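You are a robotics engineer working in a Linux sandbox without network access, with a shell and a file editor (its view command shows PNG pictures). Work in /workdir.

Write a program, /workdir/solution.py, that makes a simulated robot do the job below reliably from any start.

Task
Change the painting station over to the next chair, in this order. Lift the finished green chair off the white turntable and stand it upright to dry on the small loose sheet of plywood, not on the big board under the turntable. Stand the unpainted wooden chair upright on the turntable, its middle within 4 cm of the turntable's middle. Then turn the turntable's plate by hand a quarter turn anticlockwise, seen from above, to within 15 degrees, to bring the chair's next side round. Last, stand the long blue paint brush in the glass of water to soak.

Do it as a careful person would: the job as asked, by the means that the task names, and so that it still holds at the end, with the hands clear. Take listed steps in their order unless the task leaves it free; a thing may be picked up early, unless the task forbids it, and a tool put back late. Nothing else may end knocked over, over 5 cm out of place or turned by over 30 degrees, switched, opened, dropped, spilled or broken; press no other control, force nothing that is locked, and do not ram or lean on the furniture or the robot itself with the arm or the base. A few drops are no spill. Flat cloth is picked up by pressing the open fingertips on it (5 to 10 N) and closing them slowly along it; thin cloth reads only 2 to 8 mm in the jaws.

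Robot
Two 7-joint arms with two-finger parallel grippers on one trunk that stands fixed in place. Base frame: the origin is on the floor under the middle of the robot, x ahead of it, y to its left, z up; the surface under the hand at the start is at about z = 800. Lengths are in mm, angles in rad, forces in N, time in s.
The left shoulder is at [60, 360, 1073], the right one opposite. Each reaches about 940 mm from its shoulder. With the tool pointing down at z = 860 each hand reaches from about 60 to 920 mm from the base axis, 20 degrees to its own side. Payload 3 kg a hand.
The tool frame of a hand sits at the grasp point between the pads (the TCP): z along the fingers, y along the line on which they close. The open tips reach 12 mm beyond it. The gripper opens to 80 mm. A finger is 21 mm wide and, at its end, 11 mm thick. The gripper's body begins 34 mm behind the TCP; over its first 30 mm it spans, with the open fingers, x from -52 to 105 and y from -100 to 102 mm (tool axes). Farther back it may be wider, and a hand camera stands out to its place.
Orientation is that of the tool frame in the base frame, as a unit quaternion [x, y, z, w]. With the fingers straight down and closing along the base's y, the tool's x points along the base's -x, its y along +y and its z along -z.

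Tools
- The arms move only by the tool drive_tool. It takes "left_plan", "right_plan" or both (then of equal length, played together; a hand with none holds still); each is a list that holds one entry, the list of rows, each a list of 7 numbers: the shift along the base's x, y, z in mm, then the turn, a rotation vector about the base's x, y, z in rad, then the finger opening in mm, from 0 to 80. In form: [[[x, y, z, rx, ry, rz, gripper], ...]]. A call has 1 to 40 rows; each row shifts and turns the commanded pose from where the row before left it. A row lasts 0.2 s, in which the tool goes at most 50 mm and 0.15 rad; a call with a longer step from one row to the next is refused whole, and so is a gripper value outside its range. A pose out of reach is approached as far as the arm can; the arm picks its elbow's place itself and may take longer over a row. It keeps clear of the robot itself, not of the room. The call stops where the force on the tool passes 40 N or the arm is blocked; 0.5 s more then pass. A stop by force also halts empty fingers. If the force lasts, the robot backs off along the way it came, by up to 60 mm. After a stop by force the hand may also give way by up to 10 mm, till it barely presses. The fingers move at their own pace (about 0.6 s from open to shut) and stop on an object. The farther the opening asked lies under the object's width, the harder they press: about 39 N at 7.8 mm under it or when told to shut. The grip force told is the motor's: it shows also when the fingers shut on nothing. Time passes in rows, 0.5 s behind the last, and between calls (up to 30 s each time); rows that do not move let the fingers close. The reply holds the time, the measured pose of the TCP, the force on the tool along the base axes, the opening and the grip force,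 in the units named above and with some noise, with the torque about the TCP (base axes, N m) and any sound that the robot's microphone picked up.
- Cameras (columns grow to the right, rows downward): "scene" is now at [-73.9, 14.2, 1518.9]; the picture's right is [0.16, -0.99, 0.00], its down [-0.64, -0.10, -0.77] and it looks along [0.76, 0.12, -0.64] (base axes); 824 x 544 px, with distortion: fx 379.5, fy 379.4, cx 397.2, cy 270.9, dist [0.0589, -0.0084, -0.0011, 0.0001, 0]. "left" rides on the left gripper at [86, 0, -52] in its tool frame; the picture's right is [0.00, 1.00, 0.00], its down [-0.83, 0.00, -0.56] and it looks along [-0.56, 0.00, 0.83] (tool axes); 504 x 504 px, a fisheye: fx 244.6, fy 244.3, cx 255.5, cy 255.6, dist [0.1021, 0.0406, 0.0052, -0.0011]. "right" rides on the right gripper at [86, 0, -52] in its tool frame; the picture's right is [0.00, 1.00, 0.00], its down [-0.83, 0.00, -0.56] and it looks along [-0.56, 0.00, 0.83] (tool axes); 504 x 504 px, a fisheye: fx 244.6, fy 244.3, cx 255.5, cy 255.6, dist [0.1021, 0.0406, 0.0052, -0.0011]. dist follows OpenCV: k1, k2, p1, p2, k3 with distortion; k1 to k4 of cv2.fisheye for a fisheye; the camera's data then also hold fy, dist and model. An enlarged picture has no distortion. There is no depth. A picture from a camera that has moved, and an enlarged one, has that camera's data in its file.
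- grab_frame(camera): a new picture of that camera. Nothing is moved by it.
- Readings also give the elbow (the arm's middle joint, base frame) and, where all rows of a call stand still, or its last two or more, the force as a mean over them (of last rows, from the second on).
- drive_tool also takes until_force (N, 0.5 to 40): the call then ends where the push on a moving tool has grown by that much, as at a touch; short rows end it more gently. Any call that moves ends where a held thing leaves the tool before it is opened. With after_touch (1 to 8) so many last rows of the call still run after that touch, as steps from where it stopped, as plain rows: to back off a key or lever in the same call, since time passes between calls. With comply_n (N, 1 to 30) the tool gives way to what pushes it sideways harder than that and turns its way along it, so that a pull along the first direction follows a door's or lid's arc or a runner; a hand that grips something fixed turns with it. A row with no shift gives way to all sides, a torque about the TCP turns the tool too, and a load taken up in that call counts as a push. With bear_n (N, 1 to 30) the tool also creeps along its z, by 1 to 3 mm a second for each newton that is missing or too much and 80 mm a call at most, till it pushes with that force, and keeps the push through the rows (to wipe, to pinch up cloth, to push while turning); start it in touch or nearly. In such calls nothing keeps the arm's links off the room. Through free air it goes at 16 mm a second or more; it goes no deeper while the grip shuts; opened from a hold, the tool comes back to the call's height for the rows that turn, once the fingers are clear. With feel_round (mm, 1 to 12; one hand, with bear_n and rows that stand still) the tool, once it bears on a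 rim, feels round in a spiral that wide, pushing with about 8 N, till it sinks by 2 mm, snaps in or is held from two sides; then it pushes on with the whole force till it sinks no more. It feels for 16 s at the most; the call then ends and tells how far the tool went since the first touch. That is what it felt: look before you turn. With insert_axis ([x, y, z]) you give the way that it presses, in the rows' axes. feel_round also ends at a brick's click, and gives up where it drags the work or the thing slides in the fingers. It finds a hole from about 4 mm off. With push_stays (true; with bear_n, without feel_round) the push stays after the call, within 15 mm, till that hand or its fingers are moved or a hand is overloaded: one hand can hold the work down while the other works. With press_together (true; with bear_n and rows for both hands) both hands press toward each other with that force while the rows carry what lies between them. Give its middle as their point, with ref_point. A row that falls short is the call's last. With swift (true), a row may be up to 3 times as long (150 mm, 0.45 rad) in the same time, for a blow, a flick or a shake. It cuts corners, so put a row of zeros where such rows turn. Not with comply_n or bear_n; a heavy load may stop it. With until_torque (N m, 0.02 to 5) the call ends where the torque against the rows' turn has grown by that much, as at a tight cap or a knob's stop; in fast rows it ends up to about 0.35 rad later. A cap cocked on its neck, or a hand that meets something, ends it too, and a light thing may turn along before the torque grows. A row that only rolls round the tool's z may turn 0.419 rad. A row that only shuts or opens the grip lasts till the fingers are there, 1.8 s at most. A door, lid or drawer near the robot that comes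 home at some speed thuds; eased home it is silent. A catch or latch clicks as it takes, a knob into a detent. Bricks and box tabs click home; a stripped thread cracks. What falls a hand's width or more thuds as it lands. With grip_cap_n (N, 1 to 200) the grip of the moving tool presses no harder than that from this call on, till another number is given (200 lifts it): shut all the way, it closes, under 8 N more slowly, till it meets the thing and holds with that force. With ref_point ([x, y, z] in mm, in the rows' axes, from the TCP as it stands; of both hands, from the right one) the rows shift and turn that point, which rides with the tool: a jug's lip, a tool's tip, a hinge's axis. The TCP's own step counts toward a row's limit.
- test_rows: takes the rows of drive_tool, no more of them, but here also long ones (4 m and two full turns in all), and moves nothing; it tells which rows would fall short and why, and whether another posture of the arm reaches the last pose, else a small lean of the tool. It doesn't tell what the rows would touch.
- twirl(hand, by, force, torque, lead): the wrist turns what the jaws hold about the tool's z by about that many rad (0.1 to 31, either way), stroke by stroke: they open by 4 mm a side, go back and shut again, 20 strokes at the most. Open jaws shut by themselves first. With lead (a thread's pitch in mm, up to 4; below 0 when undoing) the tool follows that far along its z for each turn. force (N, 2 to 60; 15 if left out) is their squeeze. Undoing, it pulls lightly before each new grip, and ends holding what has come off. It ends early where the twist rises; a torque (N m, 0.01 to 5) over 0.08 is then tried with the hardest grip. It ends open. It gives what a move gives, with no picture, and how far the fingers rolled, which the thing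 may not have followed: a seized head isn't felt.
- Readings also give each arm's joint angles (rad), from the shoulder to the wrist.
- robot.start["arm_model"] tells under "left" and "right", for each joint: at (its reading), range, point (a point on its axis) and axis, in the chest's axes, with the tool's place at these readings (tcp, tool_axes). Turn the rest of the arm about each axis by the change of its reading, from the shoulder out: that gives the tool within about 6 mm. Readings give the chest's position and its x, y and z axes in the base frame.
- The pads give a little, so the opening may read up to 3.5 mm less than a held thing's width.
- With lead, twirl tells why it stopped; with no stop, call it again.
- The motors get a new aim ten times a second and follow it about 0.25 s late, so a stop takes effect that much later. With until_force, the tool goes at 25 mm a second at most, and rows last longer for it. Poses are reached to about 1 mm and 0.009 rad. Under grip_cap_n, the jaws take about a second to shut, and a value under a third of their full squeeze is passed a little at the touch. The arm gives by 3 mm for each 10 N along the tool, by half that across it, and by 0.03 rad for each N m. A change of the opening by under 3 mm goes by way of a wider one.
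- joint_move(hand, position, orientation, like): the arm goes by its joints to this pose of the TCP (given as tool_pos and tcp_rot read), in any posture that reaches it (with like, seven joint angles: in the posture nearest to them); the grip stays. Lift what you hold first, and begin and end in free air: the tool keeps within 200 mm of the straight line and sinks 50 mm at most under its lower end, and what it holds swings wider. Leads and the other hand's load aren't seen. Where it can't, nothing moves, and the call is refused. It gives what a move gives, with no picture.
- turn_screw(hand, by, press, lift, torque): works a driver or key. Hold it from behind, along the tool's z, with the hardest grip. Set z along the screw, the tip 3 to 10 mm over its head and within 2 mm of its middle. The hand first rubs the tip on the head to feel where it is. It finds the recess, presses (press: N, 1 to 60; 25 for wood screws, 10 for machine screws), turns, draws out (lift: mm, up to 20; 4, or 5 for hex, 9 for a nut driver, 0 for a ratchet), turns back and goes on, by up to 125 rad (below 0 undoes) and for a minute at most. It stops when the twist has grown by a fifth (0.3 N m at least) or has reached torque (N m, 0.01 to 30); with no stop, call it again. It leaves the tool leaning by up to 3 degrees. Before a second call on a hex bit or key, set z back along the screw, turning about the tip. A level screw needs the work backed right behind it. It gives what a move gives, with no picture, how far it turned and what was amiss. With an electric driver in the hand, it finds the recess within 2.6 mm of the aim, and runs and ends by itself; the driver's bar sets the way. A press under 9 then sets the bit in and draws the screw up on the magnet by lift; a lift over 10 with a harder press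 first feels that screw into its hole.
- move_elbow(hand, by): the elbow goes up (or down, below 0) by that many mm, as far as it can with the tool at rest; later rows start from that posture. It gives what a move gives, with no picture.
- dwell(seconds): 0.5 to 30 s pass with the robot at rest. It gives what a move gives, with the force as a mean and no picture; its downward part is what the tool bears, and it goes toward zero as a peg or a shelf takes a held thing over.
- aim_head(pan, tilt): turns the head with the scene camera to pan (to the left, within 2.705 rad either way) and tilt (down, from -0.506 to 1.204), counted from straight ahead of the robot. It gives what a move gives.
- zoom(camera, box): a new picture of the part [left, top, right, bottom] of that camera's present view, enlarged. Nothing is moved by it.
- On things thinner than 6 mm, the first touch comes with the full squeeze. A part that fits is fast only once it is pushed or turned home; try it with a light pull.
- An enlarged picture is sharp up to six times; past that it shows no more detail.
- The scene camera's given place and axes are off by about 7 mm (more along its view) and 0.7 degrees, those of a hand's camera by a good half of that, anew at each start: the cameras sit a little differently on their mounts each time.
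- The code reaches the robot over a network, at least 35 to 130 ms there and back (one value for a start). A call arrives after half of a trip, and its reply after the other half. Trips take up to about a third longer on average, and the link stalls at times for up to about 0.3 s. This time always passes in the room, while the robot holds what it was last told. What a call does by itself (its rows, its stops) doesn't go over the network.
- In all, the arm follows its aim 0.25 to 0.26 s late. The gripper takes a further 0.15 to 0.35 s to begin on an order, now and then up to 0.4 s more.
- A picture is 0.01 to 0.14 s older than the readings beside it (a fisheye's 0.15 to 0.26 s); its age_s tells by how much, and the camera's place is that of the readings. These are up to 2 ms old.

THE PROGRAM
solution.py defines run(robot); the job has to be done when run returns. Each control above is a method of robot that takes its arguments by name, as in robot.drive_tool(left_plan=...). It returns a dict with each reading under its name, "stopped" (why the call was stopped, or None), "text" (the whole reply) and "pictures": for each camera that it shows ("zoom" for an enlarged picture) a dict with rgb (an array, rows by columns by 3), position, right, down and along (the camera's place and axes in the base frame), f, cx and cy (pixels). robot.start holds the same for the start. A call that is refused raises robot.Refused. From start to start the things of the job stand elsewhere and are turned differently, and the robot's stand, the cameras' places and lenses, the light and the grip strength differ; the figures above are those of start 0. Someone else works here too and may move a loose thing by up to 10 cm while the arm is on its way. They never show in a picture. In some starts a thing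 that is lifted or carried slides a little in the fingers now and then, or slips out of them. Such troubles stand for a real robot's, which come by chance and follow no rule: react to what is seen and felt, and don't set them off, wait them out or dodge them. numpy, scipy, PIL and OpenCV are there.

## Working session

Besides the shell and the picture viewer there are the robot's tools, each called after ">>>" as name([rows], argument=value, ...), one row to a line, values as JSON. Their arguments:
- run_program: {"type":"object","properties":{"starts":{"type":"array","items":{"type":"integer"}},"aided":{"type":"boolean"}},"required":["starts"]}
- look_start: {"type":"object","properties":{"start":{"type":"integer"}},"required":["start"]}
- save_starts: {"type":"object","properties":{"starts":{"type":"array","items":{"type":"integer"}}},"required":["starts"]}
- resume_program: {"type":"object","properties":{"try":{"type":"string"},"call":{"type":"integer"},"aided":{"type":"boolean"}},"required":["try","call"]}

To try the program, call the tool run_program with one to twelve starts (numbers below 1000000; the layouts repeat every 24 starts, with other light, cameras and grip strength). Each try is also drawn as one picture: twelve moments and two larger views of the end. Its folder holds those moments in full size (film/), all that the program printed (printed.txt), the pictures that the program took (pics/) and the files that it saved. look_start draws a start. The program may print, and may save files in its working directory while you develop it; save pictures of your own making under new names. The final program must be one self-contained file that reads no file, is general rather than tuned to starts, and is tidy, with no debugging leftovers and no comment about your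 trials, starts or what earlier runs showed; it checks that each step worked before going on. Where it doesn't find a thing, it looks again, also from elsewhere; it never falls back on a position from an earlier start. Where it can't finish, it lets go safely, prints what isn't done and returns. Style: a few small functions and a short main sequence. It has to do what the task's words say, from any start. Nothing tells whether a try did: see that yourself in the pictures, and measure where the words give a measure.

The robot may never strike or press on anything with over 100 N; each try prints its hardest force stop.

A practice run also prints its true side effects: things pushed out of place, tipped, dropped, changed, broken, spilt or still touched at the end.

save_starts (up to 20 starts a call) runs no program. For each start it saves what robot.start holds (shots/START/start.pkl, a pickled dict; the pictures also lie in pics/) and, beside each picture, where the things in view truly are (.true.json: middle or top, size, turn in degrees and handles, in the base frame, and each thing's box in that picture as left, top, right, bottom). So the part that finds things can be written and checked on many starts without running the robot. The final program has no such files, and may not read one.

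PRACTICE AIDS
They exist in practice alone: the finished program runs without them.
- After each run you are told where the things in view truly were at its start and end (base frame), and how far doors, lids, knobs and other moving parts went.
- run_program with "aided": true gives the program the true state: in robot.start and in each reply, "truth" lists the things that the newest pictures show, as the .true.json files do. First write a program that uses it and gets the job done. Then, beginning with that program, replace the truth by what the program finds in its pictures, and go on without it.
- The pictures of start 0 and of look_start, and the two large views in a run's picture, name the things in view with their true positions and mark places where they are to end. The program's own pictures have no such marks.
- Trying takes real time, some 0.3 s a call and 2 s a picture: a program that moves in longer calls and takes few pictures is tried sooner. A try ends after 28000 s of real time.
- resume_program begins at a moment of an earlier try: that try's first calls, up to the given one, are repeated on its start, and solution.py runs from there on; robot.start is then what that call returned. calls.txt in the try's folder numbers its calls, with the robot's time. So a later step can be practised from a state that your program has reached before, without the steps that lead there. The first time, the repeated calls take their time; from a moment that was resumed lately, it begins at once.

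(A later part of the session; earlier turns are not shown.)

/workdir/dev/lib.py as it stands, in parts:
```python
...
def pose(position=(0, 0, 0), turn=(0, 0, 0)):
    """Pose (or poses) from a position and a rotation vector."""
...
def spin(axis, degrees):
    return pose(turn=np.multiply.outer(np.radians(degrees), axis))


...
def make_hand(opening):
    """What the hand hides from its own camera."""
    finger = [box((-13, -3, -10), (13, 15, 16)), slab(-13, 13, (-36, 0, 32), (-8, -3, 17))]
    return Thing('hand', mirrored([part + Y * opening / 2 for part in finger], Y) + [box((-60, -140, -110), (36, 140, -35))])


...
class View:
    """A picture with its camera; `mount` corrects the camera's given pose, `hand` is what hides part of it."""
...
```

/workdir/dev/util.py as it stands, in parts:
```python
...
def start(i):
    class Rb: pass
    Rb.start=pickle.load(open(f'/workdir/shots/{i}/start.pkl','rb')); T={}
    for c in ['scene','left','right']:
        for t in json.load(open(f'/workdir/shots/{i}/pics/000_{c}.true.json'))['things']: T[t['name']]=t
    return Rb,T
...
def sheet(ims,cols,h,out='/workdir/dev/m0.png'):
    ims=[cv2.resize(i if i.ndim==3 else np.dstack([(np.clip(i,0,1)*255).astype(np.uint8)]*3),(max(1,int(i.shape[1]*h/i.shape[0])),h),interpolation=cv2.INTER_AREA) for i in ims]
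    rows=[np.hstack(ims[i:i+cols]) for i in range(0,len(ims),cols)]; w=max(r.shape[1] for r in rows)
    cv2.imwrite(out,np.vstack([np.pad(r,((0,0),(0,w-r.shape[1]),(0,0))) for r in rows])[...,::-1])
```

```bash
cd /workdir; cat src/c_things.py src/d_vision.py
```

```text
# ---------------------------------------------------------------- shapes of the things

def box(low, high):
    return grid(*zip(low, high))


def ring(radius, z, count=36):
    angles = np.arange(count) * 2 * np.pi / count
    return np.c_[radius * np.cos(angles), radius * np.sin(angles), np.full(count, z)]


def slab(x0, x1, *levels):
    """Corners of a part from x0 to x1 wide, given by levels (z, least y, greatest y)."""
    return np.array([(x, y, z) for x in (x0, x1) for z, *ys in levels for y in ys], float)


def creases(corners, step):
    """Points along the sharp edges of a convex part, each with the edge's direction."""
    hull, points = ConvexHull(corners), []
    for i, j in zip(np.repeat(range(len(hull.simplices)), 3), hull.neighbors.ravel()):
        if i < j and hull.equations[i, :3] @ hull.equations[j, :3] < 0.8:
            a, b = corners[np.intersect1d(hull.simplices[i], hull.simplices[j])]
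            count = int(np.linalg.norm(b - a) / step) + 1
            points += [(a + (b - a) * (k + 0.5) / count, unit(b - a)) for k in range(count)]
    return np.array(points)


class Thing:
    """A shape of convex parts, with its pose once it has been seen.

    probes: (points, the cue that they should show, weight); heart: (point, cue) that is sure to show;
    steps: mm and degrees between the poses that a search tries; rests: the ways in which it may lie;
    sure: the score from which a sighting is believed; outlined: whether its outline is fitted too.
    """

    def __init__(self, name, parts, probes=(), heart=None, steps=(4, 360), sure=0.5, outlined=True,
                 grasps=(), rests=(np.eye(4),)):
        self.name, self.probes, self.heart, self.steps, self.sure = name, probes, heart, steps, sure
        self.outlined, self.grasps, self.rests, self.pose = outlined, grasps, rests, None
        self.corners = np.vstack(parts)
        self.edges = np.vstack([creases(part, np.ptp(self.corners, axis=0).sum() / 70) for part in parts])
        self.faces = [np.unique(ConvexHull(part).equations.round(4), axis=0) for part in parts]

    def distance(self, points, at=None):
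        """How far the points lie outside the thing."""
        local = moved(np.linalg.inv(self.pose if at is None else at), points)
        return np.min([(local @ faces[:, :3].T + faces[:, 3]).max(-1) for faces in self.faces], axis=0)

    def covers(self, eye, points):
        """Which rays from the eye through the points meet the thing; all in its own frame."""
        met = np.zeros(len(points), bool)
        for faces in self.faces:
            slope = (points - eye) @ faces[:, :3].T
            reach = -(faces[:, :3] @ eye + faces[:, 3]) / np.where(slope == 0, 1e-9, slope)
            met |= np.where(slope < 0, reach, 0).max(1) < np.where(slope >= 0, reach, np.inf).min(1)
        return met


def mirrored(parts, axis=X):
    return parts + [part * (1 - 2 * axis) for part in parts]


def back_y(z):
    """Middle of a chair's leaning back at a height."""
    return -24.3 - 0.152 * (z - 70)


def make_chair(name, cue):
    """A chair that faces along its y, with its origin on the floor."""
    parts = [box((-35, -26, 61), (35, 45, 70))]
    parts += mirrored([box((24, 34, 0), (34.3, 44.3, 61)), slab(24, 34.3, (0, -26.5, -17.5), (70, -31, -17.5)),
                       slab(24, 34.3, (70, -31, -17.5), (169.5, -44, -35))])
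    parts += [slab(-24, 24, *[(h, back_y(h) - 2, back_y(h) + 2) for h in (z - 7, z + 7)]) for z in (107, 132, 154.5)]
    legs = grid((-29, 29), (-23, 39), (12, 30, 48))
    back = grid((-29, 29), [0], (85, 105, 125, 145, 163)), grid((-12, 12), [0], (107, 132, 154.5))
    back = np.vstack(back) + np.outer(back_y(np.vstack(back)[:, 2]), Y)
    air = np.array([(x, back_y(z), z) for x, z in [(0, 85), (-10, 85), (10, 85), (0, 180), (-20, 184), (20, 184)]])
    air = np.vstack([air, grid((-54, 54), [-34], (110, 150)), grid((-20, 20), (-8, -62), (135, 160))])
    probes = [(legs, cue, 0.3), (back, cue, 0.5), (grid((-22, 0, 22), (-10, 30), [68]), cue, 0.2), (air, cue, -0.5)]
    rests = [np.eye(4), spin(Y, 90), spin(Y, -90), spin(X, 96), spin(X, -129), spin(X, -90)]
    return Thing(name, parts, probes, (np.array([0, 9, 67]), cue.replace('wood', 'warm')), (6, 10),
                 grasps=chair_grasps(), rests=rests)


def chair_grasps():
    """Grasps as (tool pose on the chair, opening, width that the jaws should read, penalty)."""
    up, front, grasps = unit(Z - 0.152 * Y), unit(Y + 0.152 * Z), []
    for lean in np.radians(range(0, 91, 15)):
        c, s = np.cos(lean), np.sin(lean)
        for side in (-1, 1):
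            grasps.append((frame((side * 28, back_y(155), 155), front, -c * up - s * side * X), 44, 8, 0.0))
            grasps.append((frame((0, back_y(152), 152) - 2 * s * side * front, X, -c * up - s * side * front), 80, 67, 0.3))
        if 0.4 < lean < 1.4:
            grasps.append((frame((0, 31, 63), X, -c * Z - s * Y), 80, 67, 0.5))
    return [(tool @ spin(Z, roll), *rest) for tool, *rest in grasps for roll in (0, 180)]


def make_brush():
    """A brush along its x, bristles at the positive end."""
    def rod(*stations):
        return np.vstack([ring(radius, x, 6)[:, [2, 0, 1]] for x, radius in stations])

    handle = np.linspace(-105, 46, 14)
    probes = [(grid(handle, [0], [0]), 'blue', 0.8), (grid(handle[::2], (-13, 13), [0]), 'blue', -0.6),
              (grid((-124, -135, 60, 72), [0], [0]), 'blue', -0.3), (grid((88, 94, 100), [0], [0]), 'warm', 0.2)]
    grasps = [(pose((x, 0, 0)) @ spin(X, roll) @ frame(9 * Z, Y * flip, -Z), 34, 6, cost + abs(roll) / 15)
              for x, cost in ((-37, 0.0), (-22, 0.5), (-60, 0.8), (10, 0.3), (35, 0.6))
              for roll in (0, -15, 15, -30, 30) for flip in (1, -1)]
    return Thing('brush', [rod((-112.5, 1.8), (20, 5), (52, 3.6), (95, 3.6), (112.5, 1))], probes,
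                 (np.zeros(3), 'blue'), (3, 3), outlined=False, grasps=grasps)


def make_sheet():
    def border(margin):
        a, b = 112.5 + margin, 82 + margin
        return np.vstack([grid(np.linspace(-100, 100, 6), (-b, b), [9]), grid((-a, a), np.linspace(-70, 70, 5), [9])])

    probes = [(border(-9), 'warm', 0.7), (grid((-60, 0, 60), (-35, 35), [9]), 'warm', 0.3), (border(14), 'warm', -0.9)]
    return Thing('plywood sheet', [box((-112.5, -82, 0), (112.5, 82, 9))], probes, (9 * Z, 'warm'), (10, 6))


def make_glass():
    probes = [(ring(GLASS_RADIUS - 0.7, GLASS_HEIGHT - 1), 'thin line', 1.0), (ring(48, GLASS_HEIGHT, 18), 'thin line', -0.5),
              (ring(29, GLASS_HEIGHT, 12), 'thin line', -0.25), (ring(22, 70, 10), 'black', -0.5)]
    return Thing('glass', [np.vstack([ring(36, 0, 12), ring(GLASS_RADIUS + 2, GLASS_HEIGHT, 12)])], probes,
                 steps=(3, 360), sure=0.3, outlined=False)


def make_turntable():
    plate = np.vstack([ring(PLATE_RADIUS, 78), ring(PLATE_RADIUS, 64)])
    probes = [(ring(124, 17), 'blue', 1.0), (ring(PLATE_RADIUS - 10, 80, 24), 'pale', 0.7),
              (ring(PLATE_RADIUS + 12, 80, 24), 'warm', 0.4)]
    turntable = Thing('turntable', [plate], probes, steps=(5, 360))
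    return turntable


def make_wall():
    """The wall on the right, which runs along its x; its y points into the room."""
    along = np.linspace(150, 800, 40)
    return Thing('wall', [box((-2000, -500, -900), (3000, 0, 2000))],
                 [(grid(along, [0], [0]), 'crease', 1.0), (grid(along, [45], [0]), 'crease', -0.3)])


def make_pads():
    """The black pads of the open fingers, in the tool frame."""
    inside = grid((-5, 5), (-45, 45), (0, 6))
    outside = np.vstack([grid([0], (-34, 34, -56, 56), [4]), grid([12], (-46, 46), [14]), grid([-12], (-44, 44), [-6])])
    return Thing('finger pads', mirrored([box((-9, 40.3, -4.1), (9, 49, 10))], Y),
                 [(inside, 'black', 1), (outside, 'black', -0.7)])


def make_hand(opening):
    """What the hand hides from its own camera."""
    finger = [box((-13, -3, -10), (13, 15, 16)), slab(-13, 13, (-36, 0, 32), (-8, -3, 17))]
    return Thing('hand', mirrored([part + Y * opening / 2 for part in finger], Y) + [box((-60, -140, -110), (36, 140, -35))])


# ---------------------------------------------------------------- seeing

def ramp(values, low, high):
    return np.clip((values - low) / (high - low), 0, 1)


def disc(size):
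    return cv2.getStructuringElement(cv2.MORPH_ELLIPSE, (size, size))


def cue_maps(rgb):
    """Maps from 0 to 1 of what each pixel looks like, and the colour channels in which edges are sought."""
    r, g, b = cv2.split(np.log(cv2.GaussianBlur(rgb.astype(np.float32), (0, 0), 0.7) + 12))
    light = (r + g + b) / 3
    burnt = rgb[..., 2] > 250
    neutral = (light >= np.percentile(light[~burnt], 55)) & ~burnt
    warm, green = r - b, g - (r + b) / 2
    warm = np.where(burnt, np.minimum(warm - np.percentile(warm[neutral], 35), 0), warm - np.percentile(warm[neutral], 35))
    green = green - np.median(green[neutral])
    light = light - np.median(light[neutral])
    greenness = green - np.abs(warm) / 2
    maps = {'warm': ramp(warm, 0.08, 0.2) * ramp(-greenness, -0.15, -0.05), 'blue': ramp(-warm, 0.15, 0.45),
            'green': ramp(greenness, 0.05, 0.25), 'black': ramp(-light, 0.55, 1.0),
            'pale': ramp(-np.abs(warm + 0.05), -0.25, -0.15) * ramp(light, -0.8, -0.5),
            'thin line': ramp(cv2.morphologyEx(light, cv2.MORPH_BLACKHAT, disc(9)), 0.03, 0.5) ** 0.7}
    maps['wood'] = ramp(cv2.morphologyEx(np.maximum(warm, -0.02), cv2.MORPH_TOPHAT, disc(71)), 0.04, 0.13) * ramp(warm, 0.03, 0.08)
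    maps['crease'] = (ramp(cv2.morphologyEx(cv2.blur(light, (3, 3)), cv2.MORPH_BLACKHAT, disc(25)), 0, 0.8) ** 0.6
                      * cv2.erode(ramp(-np.abs(warm), -0.25, -0.12), disc(11)))
    return maps, cv2.merge([light * 0.5, warm * 1.5, green])


class View:
    """A picture with its camera; `mount` corrects the camera's given pose, `hand` is what hides part of it."""

    def __init__(self, picture, mount=np.eye(4), hand=None):
        self.picture, self.hand = picture, hand
        self.camera = frame(picture['position'], picture['down'], picture['along']) @ mount
        self.maps, self.colour = cue_maps(picture['rgb'])

    def project(self, points):
        p = self.picture
        x, y, z = np.moveaxis(moved(np.linalg.inv(self.camera), points).astype(np.float32), -1, 0)
        radius = np.hypot(x, y) + 1e-6
        k = [float(v) for v in p['dist']]
        if p['model'] == 'fisheye':
            t = np.arctan2(radius, z)
            terms = k
        else:
            t = np.minimum(radius / np.maximum(z, 1e-3), 2)
            terms = [k[0], k[1], k[4]]
        scale = t * (1 + t * t * np.polyval(np.float32(terms[::-1]), t * t)) / radius
        return np.stack([p['cx'] + p['f'] * x * scale, p['cy'] + p['fy'] * y * scale], -1).astype(np.float32)

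    def shows(self, points):
        """Which points lie well within the picture and are not hidden by the hand."""
        uv, size = self.project(points), np.array(self.colour.shape[1::-1])
        seen = ((uv > 6) & (uv < size - 6)).all(1) & (np.linalg.norm(uv / size - 0.5, axis=1) < 0.56)
        if self.hand:
            local = moved(np.linalg.inv(self.hand.pose), np.vstack([self.camera[:3, 3], points]))
            seen &= ~self.hand.covers(local[0], local[1:])
        return seen


def sample(image, uv):
    return cv2.remap(image, uv.astype(np.float32), None, cv2.INTER_LINEAR)


def rate(view, thing, poses, every=1):
    """How well the thing's probes match the picture at each pose; about 1 at best."""
    return np.concatenate([
        sum(weight * sample(view.maps[cue], view.project(moved(some, points[::every]))).mean(1)
            for points, cue, weight in thing.probes) for some in np.array_split(poses, len(poses) // 5000 + 1)])


def polish(view, thing, start, spread):
    """Best-rated pose near start, and its rating; spread gives the freedom along and about the thing's axes."""
    noise, mean = np.random.default_rng(0).normal(size=(7, 160, 6)), np.zeros(6)
    for draws in noise:
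        steps = mean + draws * spread
        best = steps[np.argsort(rate(view, thing, start @ pose(steps[:, :3], steps[:, 3:])))[-20:]]
        mean, spread = best.mean(0), best.std(0) * 1.15
    found = start @ pose(mean[:3], mean[3:])
    return found, rate(view, thing, found[None])[0]


def likeliest(view, thing, poses, count):
    """The best-rated poses, no two of them alike."""
    if len(poses) > 20000:
        poses = poses[np.argsort(rate(view, thing, poses, 4))[-20000:]]
    poses, picked = poses[np.argsort(-rate(view, thing, poses))[:3000]], []
    while len(poses) and len(picked) < count:
        picked.append(poses[0])
        poses = poses[np.linalg.norm(moved(poses, thing.corners) - moved(poses[0], thing.corners), axis=2).max(1) > 25]
    return picked


def silhouette(view, thing, at):
    """Visible points of the thing's outline, and for each a point just outside it, in the thing's frame."""
    eye = np.linalg.solve(at, view.camera[:, 3])[:3]
    points, along = thing.edges[:, 0], thing.edges[:, 1]
    side = 0.7 * unit(np.cross(along, points - eye))
    one, other = thing.covers(eye, points + side), thing.covers(eye, points - side)
    keep = (one != other) & view.shows(moved(at, points))
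    return points[keep], (points + np.where(one[:, None], -side, side))[keep]


def fit(view, thing, start, spread, reaches=(8, 6, 4, 3, 2, 2)):
    """Draws the thing's outline onto the picture's edges; returns the pose and the share of the outline found."""
    step, nudges = np.zeros(6), np.diag([0.5] * 3 + [0.005] * 3)
    for reach in reaches:
        at = start @ pose(step[:3], step[3:])
        points, outside = silhouette(view, thing, at)
        if len(points) < 12:
            return start, 0.0
        uv = view.project(moved(at, points))
        normal = unit(view.project(moved(at, outside)) - uv)
        offsets = np.arange(-reach - 1, reach + 1.1, 0.5)
        profile = sample(view.colour, uv[:, None] + offsets[:, None] * normal[:, None])
        strength, offsets = np.linalg.norm(profile[:, 4:] - profile[:, :-4], axis=2), offsets[2:-2]
        vote = (strength * np.exp(-0.3 * (offsets / reach) ** 2) + 1e-4) ** 8
        miss = vote @ offsets / vote.sum(1)
        clear = ramp(strength.max(1), 0.03, 0.12)
        weight = clear / (1 + (3 * miss / reach) ** 2) / reach ** 2
        shifted = view.project(moved(at @ pose(nudges[:, :3], nudges[:, 3:]), points))
        J = ((shifted - uv) * normal).sum(2).T / nudges.diagonal()
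        prior = np.diag(1 / (np.array(spread) + 1e-6) ** 2)
        step = step + np.linalg.solve(J.T * weight @ J + prior, J.T * weight @ miss - prior @ step)
    return start @ pose(step[:3], step[3:]), float(np.mean(clear * (np.abs(miss) < 1)))


def calibrate(picture, tool):
    """Correction of the hand camera's given pose, from where its picture shows the open finger pads."""
    view, pads = View(picture), make_pads()
    near = likeliest(view, pads, tool @ pose(grid(*[np.arange(-9, 9.1, 1.5)] * 3)), 1)[0]
    seen, share = fit(view, pads, near, (5, 5, 5, 0.004, 0.004, 0.004), (10, 10, 8, 6, 4, 3, 2, 2))
    return np.linalg.inv(view.camera) @ tool @ np.linalg.inv(seen) @ view.camera, share


def find_wall(view, shoulder, hand):
    """Pose of the wall, from the dark crease where it meets the table, to the right of the hand."""
    wall, origin = make_wall(), shoulder * (1, 1, 0) + TABLE_Z * Z
    turns, offsets = grid(np.arange(-70, 70.1, 1), np.arange(100, 520, 6)).T
    poses = pose(origin) @ spin(Z, turns) @ pose(-offsets[:, None] * Y)
    poses = poses[np.einsum('na,na->n', hand - poses[:, :3, 3], poses[:, :3, 1]) > 70]
    return polish(view, wall, likeliest(view, wall, poses, 1)[0], np.array([0, 5, 0, 0, 0, 0.01]))
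```

```bash
cd /workdir; cat src/e_find.py src/f_station.py dev/exp3.py dev/util.py dev/sim.py dev/mk.sh
```

```text
def resting(view, thing, spots, rests):
    """Poses in which the thing could rest on the spots, as far as the picture allows."""
    poses = []
    for rest in rests:
        heart, cue = thing.heart or (np.zeros(3), None)
        lift = max(0.0, -moved(rest, thing.corners)[:, 2].min())
        centres = spots + (lift + (rest[:3, :3] @ heart)[2]) * Z
        if cue:
            centres = centres[sample(view.maps[cue], view.project(centres[:, None]))[:, 0] > 0.15] if len(centres) else centres
        turns = spin(Z, np.arange(0, 360, thing.steps[1])) @ rest @ pose(-heart)
        poses.append((pose(centres)[:, None] @ turns).reshape(-1, 4, 4))
    return np.concatenate(poses)


def settle(view, thing, start, slack):
    """Refines a likely pose; returns it with its score. slack is its freedom off the level, in mm."""
    round_thing = thing.steps[1] == 360
    at, rating = start, rate(view, thing, start[None])[0]
    if thing.outlined:
        at, share = fit(view, thing, start, (15, 15, slack, slack / 60, slack / 60, 0 if round_thing else 0.2))
        return at, (share + rate(view, thing, at[None])[0]) / 2
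    return polish(view, thing, start, np.array([3, 3, 0, 0, 0, 0 if round_thing else 0.03]))


def spot(view, thing, poses, slack=0.0, count=8):
    """Best pose of the thing in the picture, starting from the likeliest of these, and its score."""
    starts = likeliest(view, thing, poses, count) if len(poses) else []
    return max([settle(view, thing, start, slack) for start in starts], key=lambda found: found[1], default=(None, 0.0))


# ---------------------------------------------------------------- the station

class Station:
    """What is known of the room, and the working (right) arm's moves among it."""

    def __init__(self, robot):
        self.robot, self.arm, self.idle = robot, Arm(robot, 'right'), Arm(robot, 'left')
        self.green, self.wooden = make_chair('green chair', 'green'), make_chair('wooden chair', 'wood')
        self.turntable, self.sheet, self.glass, self.brush = make_turntable(), make_sheet(), make_glass(), make_brush()
        self.things = [self.turntable, self.sheet, self.glass, self.brush, self.green, self.wooden]
        self.wall, self.mount, self.eyes, self.held = make_wall(), np.eye(4), [], None
        picture = robot.start['pictures']['right']
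        self.lens = np.linalg.inv(self.arm.tool) @ frame(picture['position'], picture['down'], picture['along'])

    def room(self, ahead, aside, z=TABLE_Z):
        """The point that far along the wall from the shoulder, and that far out from it."""
        return moved(self.wall.pose, np.array([[ahead, aside, z - TABLE_Z]]))[0]

    def clearance(self, q, opening, touched=None, floor=TABLE_Z):
        """Least distance of the arm and hand from everything, for each row of joint angles."""
        tools = self.arm.forward(q)[0]
        centres, radii = self.arm.balls(q)
        points = np.concatenate([centres, moved(tools, PALM), moved(tools, fingers(opening))], 1)
        radii = np.r_[radii, np.zeros(points.shape[1] - len(radii))]
        solid = centres.shape[1] + len(PALM)
        if any(thing.pose is None for thing in self.things):
            floor = PLATE_Z + 180
        gaps = [(self.wall.distance(points) - radii).min(1), (points[..., 2] - radii)[:, :solid].min(1) - floor - 8,
                points[..., 2].min(1) - floor + (40 if touched else 0)]
        for thing in self.things:
            if thing.pose is not None and thing is not self.held:
                last = solid if thing is touched else None
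                gaps.append((thing.distance(points[:, :last]) - radii[:last]).min(1))
        own = np.linalg.norm(points[:, 8:] - self.arm.shoulder.clip(max=np.where(Z, 0, np.inf)) - points[:, 8:, 2:].clip(max=self.arm.shoulder[2]) * Z, axis=2)
        gaps.append((own - radii[8:]).min(1) - 130)
        other, other_radii = self.idle.balls(self.idle.joints[None])
        other = np.vstack([other[0], self.idle.shoulder - np.outer([0, 150, 300], Z)])
        other_radii = np.r_[other_radii + 25, 160, 110, 110]
        gaps.append((np.linalg.norm(points[:, ::3, None] - other, axis=3) - radii[::3, None] - other_radii).min((1, 2)))
        return np.min(gaps, axis=0)

    def route(self, goal):
        """Postures by which the empty hand gets to the goal posture, well clear of everything."""
        arm, start = self.arm, self.arm.joints
        ends = np.array([start, goal])
        want = np.minimum(self.clearance(ends, 80) - 2, 35)
        shifts = [self.wall.pose[:3, :3] @ s for s in ([-30, 30, 60], [-70, 90, 130], [-150, 200, 200])]
        tools = arm.forward(ends)[0]
        outs, ins = [[[]] + [[q] for q in arm.solve(pose(shifts) @ tool, np.tile(end, (3, 1)), 12)[0]]
                     for end, tool in zip(ends, tools)]
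        between = arm.forward(ends.mean(0, keepdims=True))[0][0]
        between[:3, 3] = self.room(430, 420, 1250)
        hubs = [[], list(arm.solve(between[None], ends.mean(0, keepdims=True), 20, 0.3)[0])]
        for hub, (out, into) in itertools.product(hubs, sorted(itertools.product(range(4), repeat=2), key=sum)):
            stops = [start] + outs[out] + hub + ins[into] + [goal]
            way = np.vstack([np.linspace(a, b, int(np.abs(b - a).max() / 0.07) + 2) for a, b in zip(stops, stops[1:])])
            off = np.linalg.norm(arm.forward(way)[0][:, None, :3, 3] - tools[:, :3, 3], axis=2)
            if (self.clearance(way, 80) > np.minimum(35, (want + 0.1 * off).min(1))).all():
                return stops[1:]
        return None

    def travel(self, goal):
        stops = self.route(goal)
        for q in stops or []:
            self.arm.swing(q)
        return stops is not None

    def look(self):
        """A picture by the working hand's camera, once the arm is at rest."""
        self.arm.call('dwell', seconds=0.5)
        hand = make_hand(float(self.arm.read('width')))
        hand.pose = self.arm.tool
        return View(self.robot.grab_frame(camera='right')['pictures']['right'], self.mount, hand)

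    def look_at(self, point, distance, fresh=False):
        """Moves the camera to see the point from that far; fresh asks for a side that it has not seen lately."""
        turns, leans, rolls = grid(np.arange(0, 360, 30), (12, 30, 48), np.arange(0, 360, 90)).T
        cameras = pose(point) @ spin(Z, turns) @ spin(Y, 180 - leans) @ spin(Z, rolls) @ pose(-distance * Z) @ spin(X, -14)
        q, cost = self.arm.postures(cameras @ np.linalg.inv(self.lens))
        cost += 0.25 * np.linalg.norm(q - self.arm.joints, axis=1) + np.abs(leans - 25) / 60
        for eye in self.eyes[-6:] if fresh else []:
            cost += 3 * np.exp(-(np.linalg.norm(cameras[:, :3, 3] - eye, axis=1) / 170) ** 2)
        for i in np.argsort(cost)[:np.isfinite(cost).sum()]:
            if self.clearance(q[i][None], 80)[0] > 45 and self.travel(q[i]):
                break
        view = self.look()
        self.eyes.append(view.camera[:3, 3])
        return view

    def spots(self, view, step, centre=None, radius=150):
        """Points of the table, the sheet and the plate that the picture shows, all or round a centre."""
        if centre is None:
            centre, radius = self.room(500, 450), 700
        across = np.arange(-radius, radius, step)
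        spots = grid(across, across, [TABLE_Z]) + centre * (1, 1, 0)
        spots = spots[self.wall.distance(spots) > 0]
        for support, top in ((self.sheet, SHEET_Z), (self.turntable, PLATE_Z)):
            if support.pose is not None:
                spots[support.distance(spots * (1, 1, 0) + (top - 5) * Z) < 0, 2] = top
        return spots[view.shows(spots + 40 * Z)]

    def park_idle_arm(self):
        idle = self.idle
        q, strain = idle.postures((pose(idle.shoulder + (130, 250, 150)) @ spin(Y, 180))[None])
        idle.go(pose(max(0, 1200 - idle.tool[2, 3]) * Z) @ idle.tool, step=40)
        idle.swing(q[0])

import pickle
def run(robot):
    s=Station(robot); arm=s.arm; T={t['name']:t for t in robot.start['truth']}; out=[]
    p=robot.start['pictures']['right']; s.mount,share=calibrate(p,arm.tool)
    s.wall.pose,sc=find_wall(View(p,s.mount),arm.shoulder,arm.tool[:3,3])
    s.park_idle_arm()
    for pt,d,fresh in [((330,300),470,0),((700,220),470,0),((330,680),470,0),((640,130),430,1),((850,190),400,1),((300,300),420,1)]:
        v=s.look_at(s.room(*pt),d,fresh); out.append((v.picture,v.hand.pose))
    T.update({t['name']:t for t in robot.grab_frame(camera='scene')['truth']})
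    pickle.dump((out,s.mount,s.wall.pose),open('views.pkl','wb'))
import sys,pickle,json,time,glob,os; sys.path.insert(0,'/workdir/dev')
from lib import *
np.set_printoptions(suppress=True,precision=2,linewidth=200)
def start(i):
    class Rb: pass
    Rb.start=pickle.load(open(f'/workdir/shots/{i}/start.pkl','rb')); T={}
    for c in ['scene','left','right']:
        for t in json.load(open(f'/workdir/shots/{i}/pics/000_{c}.true.json'))['things']: T[t['name']]=t
    return Rb,T
def true_wall(T):
    p=T['turntable plate']; c=np.array(p['centre']); f=unit(c-p['handles'][0]); return frame(c*(1,1,0)+800*Z-187*np.cross(Z,f),np.cross(Z,f),Z)
def draw(view,things,scale=2,crop=None):
    im=cv2.resize(view.picture['rgb'],None,fx=scale,fy=scale,interpolation=cv2.INTER_CUBIC); al=[]
    for th,at in things:
        p,_=silhouette(view,th,at)
        if len(p)==0: continue
        uv=(view.project(moved(at,p))+.5)*scale-.5; al.append(uv)
        for u in uv: cv2.circle(im,tuple(u.round().astype(int)),1,(255,0,0),-1)
    if crop and al:
        al=np.vstack(al); a=np.maximum(al.min(0)-crop,0).astype(int); b=(al.max(0)+crop).astype(int); im=im[a[1]:b[1],a[0]:b[0]]
    return im
def sheet(ims,cols,h,out='/workdir/dev/m0.png'):
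    ims=[cv2.resize(i if i.ndim==3 else np.dstack([(np.clip(i,0,1)*255).astype(np.uint8)]*3),(max(1,int(i.shape[1]*h/i.shape[0])),h),interpolation=cv2.INTER_AREA) for i in ims]
    rows=[np.hstack(ims[i:i+cols]) for i in range(0,len(ims),cols)]; w=max(r.shape[1] for r in rows)
    cv2.imwrite(out,np.vstack([np.pad(r,((0,0),(0,w-r.shape[1]),(0,0))) for r in rows])[...,::-1])
# kinematic stand-in for the robot, to catch slips of the pen before a try
from util import *
class Fake:
    class Refused(Exception): pass
    def __init__(self,i):
        Rb,self.T=start(i); self.start=dict(Rb.start); self.start['truth']=list(self.T.values()); self.s=dict(self.start); self.arms={k:Arm(self,k) for k in('left','right')}; self.n=0; self.log=[]
    def put(self,side,q):
        T=self.arms[side].forward(q[None])[0][0]; self.s=dict(self.s); self.s.update({side+'_joint angles':list(q),side+'_tool_pos':list(T[:3,3]),side+'_tcp_rot':list(Rotation.from_matrix(T[:3,:3]).as_quat())}); self.n+=1; return self.s
    def joint_move(self,hand,position,orientation,like): self.log.append((hand,np.round(position))); return self.put(hand,np.array(like))
    def drive_tool(self,**k):
        side='left' if 'left_plan' in k else 'right'; a=self.arms[side]; a.state=self.s; T=a.tool; q=a.joints
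        for r in k[side+'_plan'][0]:
            assert np.linalg.norm(r[:3])<=50 and np.linalg.norm(r[3:6])<=.15
            p=T[:3,3]+r[:3]; T=pose(turn=r[3:6])@T; T[:3,3]=p; q=a.solve(T[None],q[None],8)[0][0]
        self.s[side+'_width']=r[6]; return self.put(side,q)
    def dwell(self,**k): return self.s
    def grab_frame(self,camera): return self.s
    def test_rows(self,**k): return {'text':'ok'}
cd /workdir; cat src/[a-y]_*.py > dev/lib.py; python3 -m py_compile dev/lib.py
```

>>> run_program(starts=[0,2,6,10,14,23], aided=true)

```text
start 0: the program ran to its end; ended at 31 s after 23 calls; force stops 0; side effects: none; picture: runs/007_start0/film.png
truly, at the start (base frame, mm): finished model chair middle [951.0, -306.0, 965.0], turned 132.0 degrees; plywood sheet middle [440.0, 307.0, 804.0], turned -136.0 degrees; small wooden chair middle [696.0, -368.0, 885.0], turned 50.0 degrees; turntable top [974.0, -341.0, 880.0], turned -180.0 degrees; turntable plate middle [974.0, -341.0, 872.0], turned to 0.0 degrees (shut 0.0, open 90.0); blue art brush middle [390.0, -77.0, 805.0], turned 100.0 degrees; rinsing glass middle [544.0, -203.0, 846.0], turned -10.0 degrees; teach arm upper link middle [913.0, 108.0, 927.0], turned to -0.0 degrees (shut 0.0, open 60.0); teach arm fore link middle [904.0, 83.0, 890.0], turned to 0.0 degrees (shut 0.0, open 100.0); teach arm hand middle [899.0, 99.0, 838.0], turned to 0.0 degrees (shut 0.0, open 110.0); lid of the green paint middle [620.0, 295.0, 845.0], turned 180.0 degrees; lid of the blue paint middle [700.0, 295.0, 845.0], turned 180.0 degrees; teach arm swivel middle [937.0, 133.0, 884.0], turned to -0.0 degrees (shut 0.0, open -45.0); lid of the red paint middle [780.0, 295.0, 845.0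], turned 180.0 degrees; pot of green paint middle [620.0, 295.0, 823.0], turned 180.0 degrees; pot of blue paint middle [700.0, 295.0, 823.0], turned 180.0 degrees
truly, at the end (base frame, mm): finished model chair middle [951.0, -306.0, 965.0], turned 132.0 degrees; plywood sheet middle [440.0, 307.0, 804.0], turned -136.0 degrees; small wooden chair middle [696.0, -368.0, 885.0], turned 50.0 degrees; turntable top [974.0, -341.0, 880.0], turned -180.0 degrees; turntable plate middle [974.0, -341.0, 872.0], turned to 0.0 degrees (shut 0.0, open 90.0); blue art brush middle [390.0, -77.0, 805.0], turned 100.0 degrees; rinsing glass middle [544.0, -203.0, 846.0], turned -10.0 degrees
truly, parts that move: turntable plate turns from 0 (shut) to 90 (open) degrees: 0 at the start, 0 to 0 on the way, 0 at the end; teach arm upper link turns from 0 (shut) to 60 (open) degrees: -0 at the start, -0 to -0 on the way, -0 at the end; teach arm fore link turns from 0 (shut) to 100 (open) degrees: 0 at the start, 0 to 0 on the way, 0 at the end; teach arm hand turns from 0 (shut) to 110 (open) degrees: 0 at the start, 0 to 0 on the way, 0 at the end; teach arm swivel turns from 0 (shut) to -45 (open) degrees: -0 at the start, -0 to -0 on the way, -0 at the end

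start 2: the program ran to its end; ended at 30 s after 23 calls; force stops 0; side effects: none; picture: runs/007_start2/film.png
truly, at the start (base frame, mm): finished model chair middle [963.0, -377.0, 965.0], turned -54.0 degrees; plywood sheet middle [378.0, 128.0, 804.0], turned 115.0 degrees; small wooden chair middle [693.0, -425.0, 885.0], turned 73.0 degrees; turntable top [924.0, -391.0, 880.0], turned -180.0 degrees; turntable plate middle [924.0, -391.0, 872.0], turned to 0.0 degrees (shut 0.0, open 90.0); blue art brush middle [334.0, -444.0, 805.0], turned -10.0 degrees; rinsing glass middle [293.0, -330.0, 846.0], turned 142.0 degrees
truly, at the end (base frame, mm): finished model chair middle [963.0, -377.0, 965.0], turned -54.0 degrees; plywood sheet middle [378.0, 128.0, 804.0], turned 115.0 degrees; small wooden chair middle [693.0, -425.0, 885.0], turned 73.0 degrees; turntable top [924.0, -391.0, 880.0], turned -180.0 degrees; turntable plate middle [924.0, -391.0, 872.0], turned to 0.0 degrees (shut 0.0, open 90.0); blue art brush middle [334.0, -444.0, 805.0], turned -10.0 degrees; rinsing glass middle [293.0, -330.0, 846.0], turned 142.0 degrees
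truly, parts that move: turntable plate turns from 0 (shut) to 90 (open) degrees: 0 at the start, 0 to 0 on the way, 0 at the end; teach arm upper link turns from 0 (shut) to 60 (open) degrees: -0 at the start, -0 to -0 on the way, -0 at the end; teach arm fore link turns from 0 (shut) to 100 (open) degrees: 0 at the start, 0 to 0 on the way, 0 at the end

start 6: the program ran to its end; ended at 33 s after 23 calls; force stops 0; side effects: none; picture: runs/007_start6/film.png
truly, at the start (base frame, mm): finished model chair middle [999.0, -312.0, 965.0], turned -126.0 degrees; plywood sheet middle [325.0, 188.0, 804.0], turned -80.0 degrees; small wooden chair middle [673.0, -391.0, 885.0], turned -16.0 degrees; turntable top [924.0, -341.0, 880.0], turned -180.0 degrees; turntable plate middle [924.0, -341.0, 872.0], turned to 0.0 degrees (shut 0.0, open 90.0); blue art brush middle [313.0, -172.0, 805.0], turned -149.0 degrees; rinsing glass middle [463.0, -321.0, 846.0], turned -118.0 degrees; lid of the green paint middle [570.0, 295.0, 845.0], turned 180.0 degrees; teach arm upper link middle [863.0, 108.0, 927.0], turned to -0.0 degrees (shut 0.0, open 60.0); lid of the blue paint middle [650.0, 295.0, 845.0], turned 180.0 degrees; teach arm fore link middle [854.0, 83.0, 890.0], turned to 0.0 degrees (shut 0.0, open 100.0); pot of green paint middle [570.0, 295.0, 823.0], turned 180.0 degrees; pot of blue paint middle [650.0, 295.0, 823.0], turned 180.0 degrees; teach arm hand middle [849.0, 99.0, 838.0], turned to 0.0 degrees (shut 0.0, open 110.0); lid of the red paint middle [730.0, 295.0, 845.0], turned 180.0 degrees; teach arm swivel middle [887.0, 133.0, 884.0], turned to -0.0 degrees (shut 0.0, open -45.0)
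truly, at the end (base frame, mm): finished model chair middle [999.0, -312.0, 965.0], turned -126.0 degrees; plywood sheet middle [325.0, 188.0, 804.0], turned -80.0 degrees; small wooden chair middle [673.0, -391.0, 885.0], turned -16.0 degrees; turntable top [924.0, -341.0, 880.0], turned -180.0 degrees; turntable plate middle [924.0, -341.0, 872.0], turned to 0.0 degrees (shut 0.0, open 90.0); blue art brush middle [313.0, -172.0, 805.0], turned -149.0 degrees; rinsing glass middle [463.0, -321.0, 846.0], turned -118.0 degrees
truly, parts that move: turntable plate turns from 0 (shut) to 90 (open) degrees: 0 at the start, 0 to 0 on the way, 0 at the end; teach arm upper link turns from 0 (shut) to 60 (open) degrees: -0 at the start, -0 to -0 on the way, -0 at the end; teach arm fore link turns from 0 (shut) to 100 (open) degrees: 0 at the start, 0 to 0 on the way, 0 at the end; teach arm hand turns from 0 (shut) to 110 (open) degrees: 0 at the start, 0 to 0 on the way, 0 at the end; teach arm swivel turns from 0 (shut) to -45 (open) degrees: -0 at the start, -0 to -0 on the way, -0 at the end

start 10: the program ran to its end; ended at 37 s after 25 calls; force stops 0; side effects: none; picture: runs/007_start10/film.png
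truly, at the start (base frame, mm): finished model chair middle [579.0, -1119.0, 965.0], turned -101.0 degrees; plywood sheet middle [540.0, -460.0, 804.0], turned -141.0 degrees; small wooden chair middle [297.0, -944.0, 885.0], turned 49.0 degrees; turntable top [518.0, -1071.0, 880.0], turned 135.0 degrees; turntable plate middle [518.0, -1071.0, 872.0], turned to 0.0 degrees (shut 0.0, open 90.0); blue art brush middle [135.0, -671.0, 805.0], turned 108.0 degrees; rinsing glass middle [320.0, -634.0, 846.0], turned -164.0 degrees
truly, at the end (base frame, mm): finished model chair middle [579.0, -1119.0, 965.0], turned -101.0 degrees; plywood sheet middle [540.0, -460.0, 804.0], turned -141.0 degrees; small wooden chair middle [297.0, -944.0, 885.0], turned 49.0 degrees; turntable top [518.0, -1071.0, 880.0], turned 135.0 degrees; turntable plate middle [518.0, -1071.0, 872.0], turned to 0.0 degrees (shut 0.0, open 90.0); blue art brush middle [135.0, -671.0, 805.0], turned 108.0 degrees; rinsing glass middle [320.0, -634.0, 846.0], turned -164.0 degrees
truly, parts that move: turntable plate turns from 0 (shut) to 90 (open) degrees: 0 at the start, 0 to 0 on the way, 0 at the end; teach arm upper link turns from 0 (shut) to 60 (open) degrees: -0 at the start, -0 to -0 on the way, -0 at the end; teach arm fore link turns from 0 (shut) to 100 (open) degrees: 0 at the start, 0 to 0 on the way, 0 at the end

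start 14: the program ran to its end; ended at 32 s after 23 calls; force stops 0; side effects: none; picture: runs/007_start14/film.png
truly, at the start (base frame, mm): finished model chair middle [861.0, -255.0, 965.0], turned -170.0 degrees; plywood sheet middle [450.0, 110.0, 804.0], turned 172.0 degrees; small wooden chair middle [623.0, -354.0, 885.0], turned 137.0 degrees; turntable top [874.0, -341.0, 880.0], turned -180.0 degrees; turntable plate middle [874.0, -341.0, 872.0], turned to 0.0 degrees (shut 0.0, open 90.0); blue art brush middle [416.0, -65.0, 805.0], turned -2.0 degrees; rinsing glass middle [224.0, -164.0, 846.0], turned -1.0 degrees; teach arm upper link middle [813.0, 108.0, 927.0], turned to -0.0 degrees (shut 0.0, open 60.0); teach arm fore link middle [804.0, 83.0, 890.0], turned to 0.0 degrees (shut 0.0, open 100.0); teach arm swivel middle [837.0, 133.0, 884.0], turned to -0.0 degrees (shut 0.0, open -45.0); teach arm hand middle [799.0, 99.0, 838.0], turned to 0.0 degrees (shut 0.0, open 110.0); lid of the blue paint middle [600.0, 295.0, 845.0], turned 180.0 degrees; lid of the green paint middle [520.0, 295.0, 845.0], turned 180.0 degrees; lid of the red paint middle [680.0, 295.0, 845.0], turned 180.0 degrees; pot of blue paint middle [600.0, 295.0, 823.0], turned 180.0 degrees; pot of green paint middle [520.0, 295.0, 823.0], turned 180.0 degrees
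truly, at the end (base frame, mm): finished model chair middle [861.0, -255.0, 965.0], turned -170.0 degrees; plywood sheet middle [450.0, 110.0, 804.0], turned 172.0 degrees; small wooden chair middle [623.0, -354.0, 885.0], turned 137.0 degrees; turntable top [874.0, -341.0, 880.0], turned -180.0 degrees; turntable plate middle [874.0, -341.0, 872.0], turned to 0.0 degrees (shut 0.0, open 90.0); blue art brush middle [416.0, -65.0, 805.0], turned -2.0 degrees; rinsing glass middle [224.0, -164.0, 846.0], turned -1.0 degrees
truly, parts that move: turntable plate turns from 0 (shut) to 90 (open) degrees: 0 at the start, 0 to 0 on the way, 0 at the end; teach arm upper link turns from 0 (shut) to 60 (open) degrees: -0 at the start, -0 to -0 on the way, -0 at the end; teach arm fore link turns from 0 (shut) to 100 (open) degrees: 0 at the start, 0 to 0 on the way, 0 at the end; teach arm swivel turns from 0 (shut) to -45 (open) degrees: -0 at the start, -0 to -0 on the way, -0 at the end; teach arm hand turns from 0 (shut) to 110 (open) degrees: 0 at the start, 0 to 0 on the way, 0 at the end

start 23: the program ran to its end; ended at 30 s after 23 calls; force stops 0; side effects: none; picture: runs/007_start23/film.png
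truly, at the start (base frame, mm): finished model chair middle [976.0, -414.0, 965.0], turned 49.0 degrees; plywood sheet middle [381.0, 35.0, 804.0], turned -131.0 degrees; small wooden chair middle [664.0, -503.0, 885.0], turned 3.0 degrees; turntable top [924.0, -391.0, 880.0], turned -180.0 degrees; turntable plate middle [924.0, -391.0, 872.0], turned to 0.0 degrees (shut 0.0, open 90.0); blue art brush middle [374.0, -459.0, 805.0], turned -171.0 degrees; rinsing glass middle [298.0, -259.0, 846.0], turned -33.0 degrees; lid of the green paint middle [570.0, 245.0, 845.0], turned 180.0 degrees; pot of green paint middle [570.0, 245.0, 823.0], turned 180.0 degrees; lid of the blue paint middle [650.0, 245.0, 845.0], turned 180.0 degrees; teach arm upper link middle [863.0, 58.0, 927.0], turned to -0.0 degrees (shut 0.0, open 60.0); pot of blue paint middle [650.0, 245.0, 823.0], turned 180.0 degrees; teach arm fore link middle [854.0, 33.0, 890.0], turned to 0.0 degrees (shut 0.0, open 100.0)
truly, at the end (base frame, mm): finished model chair middle [976.0, -414.0, 965.0], turned 49.0 degrees; plywood sheet middle [381.0, 35.0, 804.0], turned -131.0 degrees; small wooden chair middle [664.0, -503.0, 885.0], turned 3.0 degrees; turntable top [924.0, -391.0, 880.0], turned -180.0 degrees; turntable plate middle [924.0, -391.0, 872.0], turned to 0.0 degrees (shut 0.0, open 90.0); blue art brush middle [374.0, -459.0, 805.0], turned -171.0 degrees; rinsing glass middle [298.0, -259.0, 846.0], turned -33.0 degrees
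truly, parts that move: turntable plate turns from 0 (shut) to 90 (open) degrees: 0 at the start, 0 to 0 on the way, 0 at the end; teach arm upper link turns from 0 (shut) to 60 (open) degrees: -0 at the start, -0 to -0 on the way, -0 at the end; teach arm fore link turns from 0 (shut) to 100 (open) degrees: 0 at the start, 0 to 0 on the way, 0 at the end
```

```bash
cd /workdir; cat >> dev/util.py <<'EOF'

NAMES={'green':'finished model chair','wooden':'small wooden chair','sheet':'plywood sheet','glass':'rinsing glass','brush':'blue art brush','turntable':'turntable'}
def truth_poses(T):
    out={}
    for k,n in NAMES.items():
        if n not in T: continue
        t=T[n]; c=np.array(t.get('centre',t.get('top')),float); yaw=t.get('yaw',t.get('yaw_deg',t.get('turn',0)))
        z={'green':c[2]-85,'wooden':c[2]-85,'sheet':800,'glass':800,'brush':c[2],'turntable':800}[k]
        out[k]=pose((c[0],c[1],z))@spin(Z,yaw)
    return out
def views(run):
    out,mount,wall=pickle.load(open(run+'/views.pkl','rb')); vs=[]
    for p,tool in out:
        h=make_hand(80); h.pose=tool; vs.append(View(p,mount,h))
    return vs,mount,wall
EOF
cd dev; python3 -c "
from util import *
Rb,T=start(0)
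for n in NAMES.values(): print(T[n])
ims=[]
for i in [0,10,23]:
    vs,_,_=views(f'../runs/007_start{i}'); ims+=[v.picture['rgb'] for v in vs]
sheet(ims,6,330)
"
```

```text
{'name': 'finished model chair', 'centre': [951.0, -306.0, 965.0], 'size': [72.0, 90.0, 170.0], 'yaw': 132.0, 'tilt': 0, 'foot_top_z': [880.0, 1049.0], 'box': [278, 372, 337, 442]}
{'name': 'small wooden chair', 'centre': [696.0, -368.0, 885.0], 'size': [72.0, 90.0, 170.0], 'yaw': 50.0, 'tilt': 0, 'foot_top_z': [800.0, 969.0], 'box': [250, 262, 316, 380]}
{'name': 'plywood sheet', 'centre': [440.0, 307.0, 804.0], 'size': [225.0, 164.0, 9.0], 'yaw': -136.0, 'tilt': 0, 'foot_top_z': [800.0, 809.0], 'box': [553, 138, 590, 240]}
{'name': 'rinsing glass', 'centre': [544.0, -203.0, 846.0], 'size': [80.0, 78.0, 92.0], 'yaw': -10.0, 'tilt': 0, 'foot_top_z': [800.0, 892.0], 'box': [361, 193, 434, 266]}
{'name': 'blue art brush', 'centre': [390.0, -77.0, 805.0], 'size': [225.0, 9.0, 10.0], 'yaw': 100.0, 'tilt': 0, 'foot_top_z': [800.0, 810.0], 'box': [405, 102, 531, 155]}
{'name': 'turntable', 'top': [974.0, -341.0, 880.0], 'size': [190.0, 190.0], 'yaw': -180.0}
```

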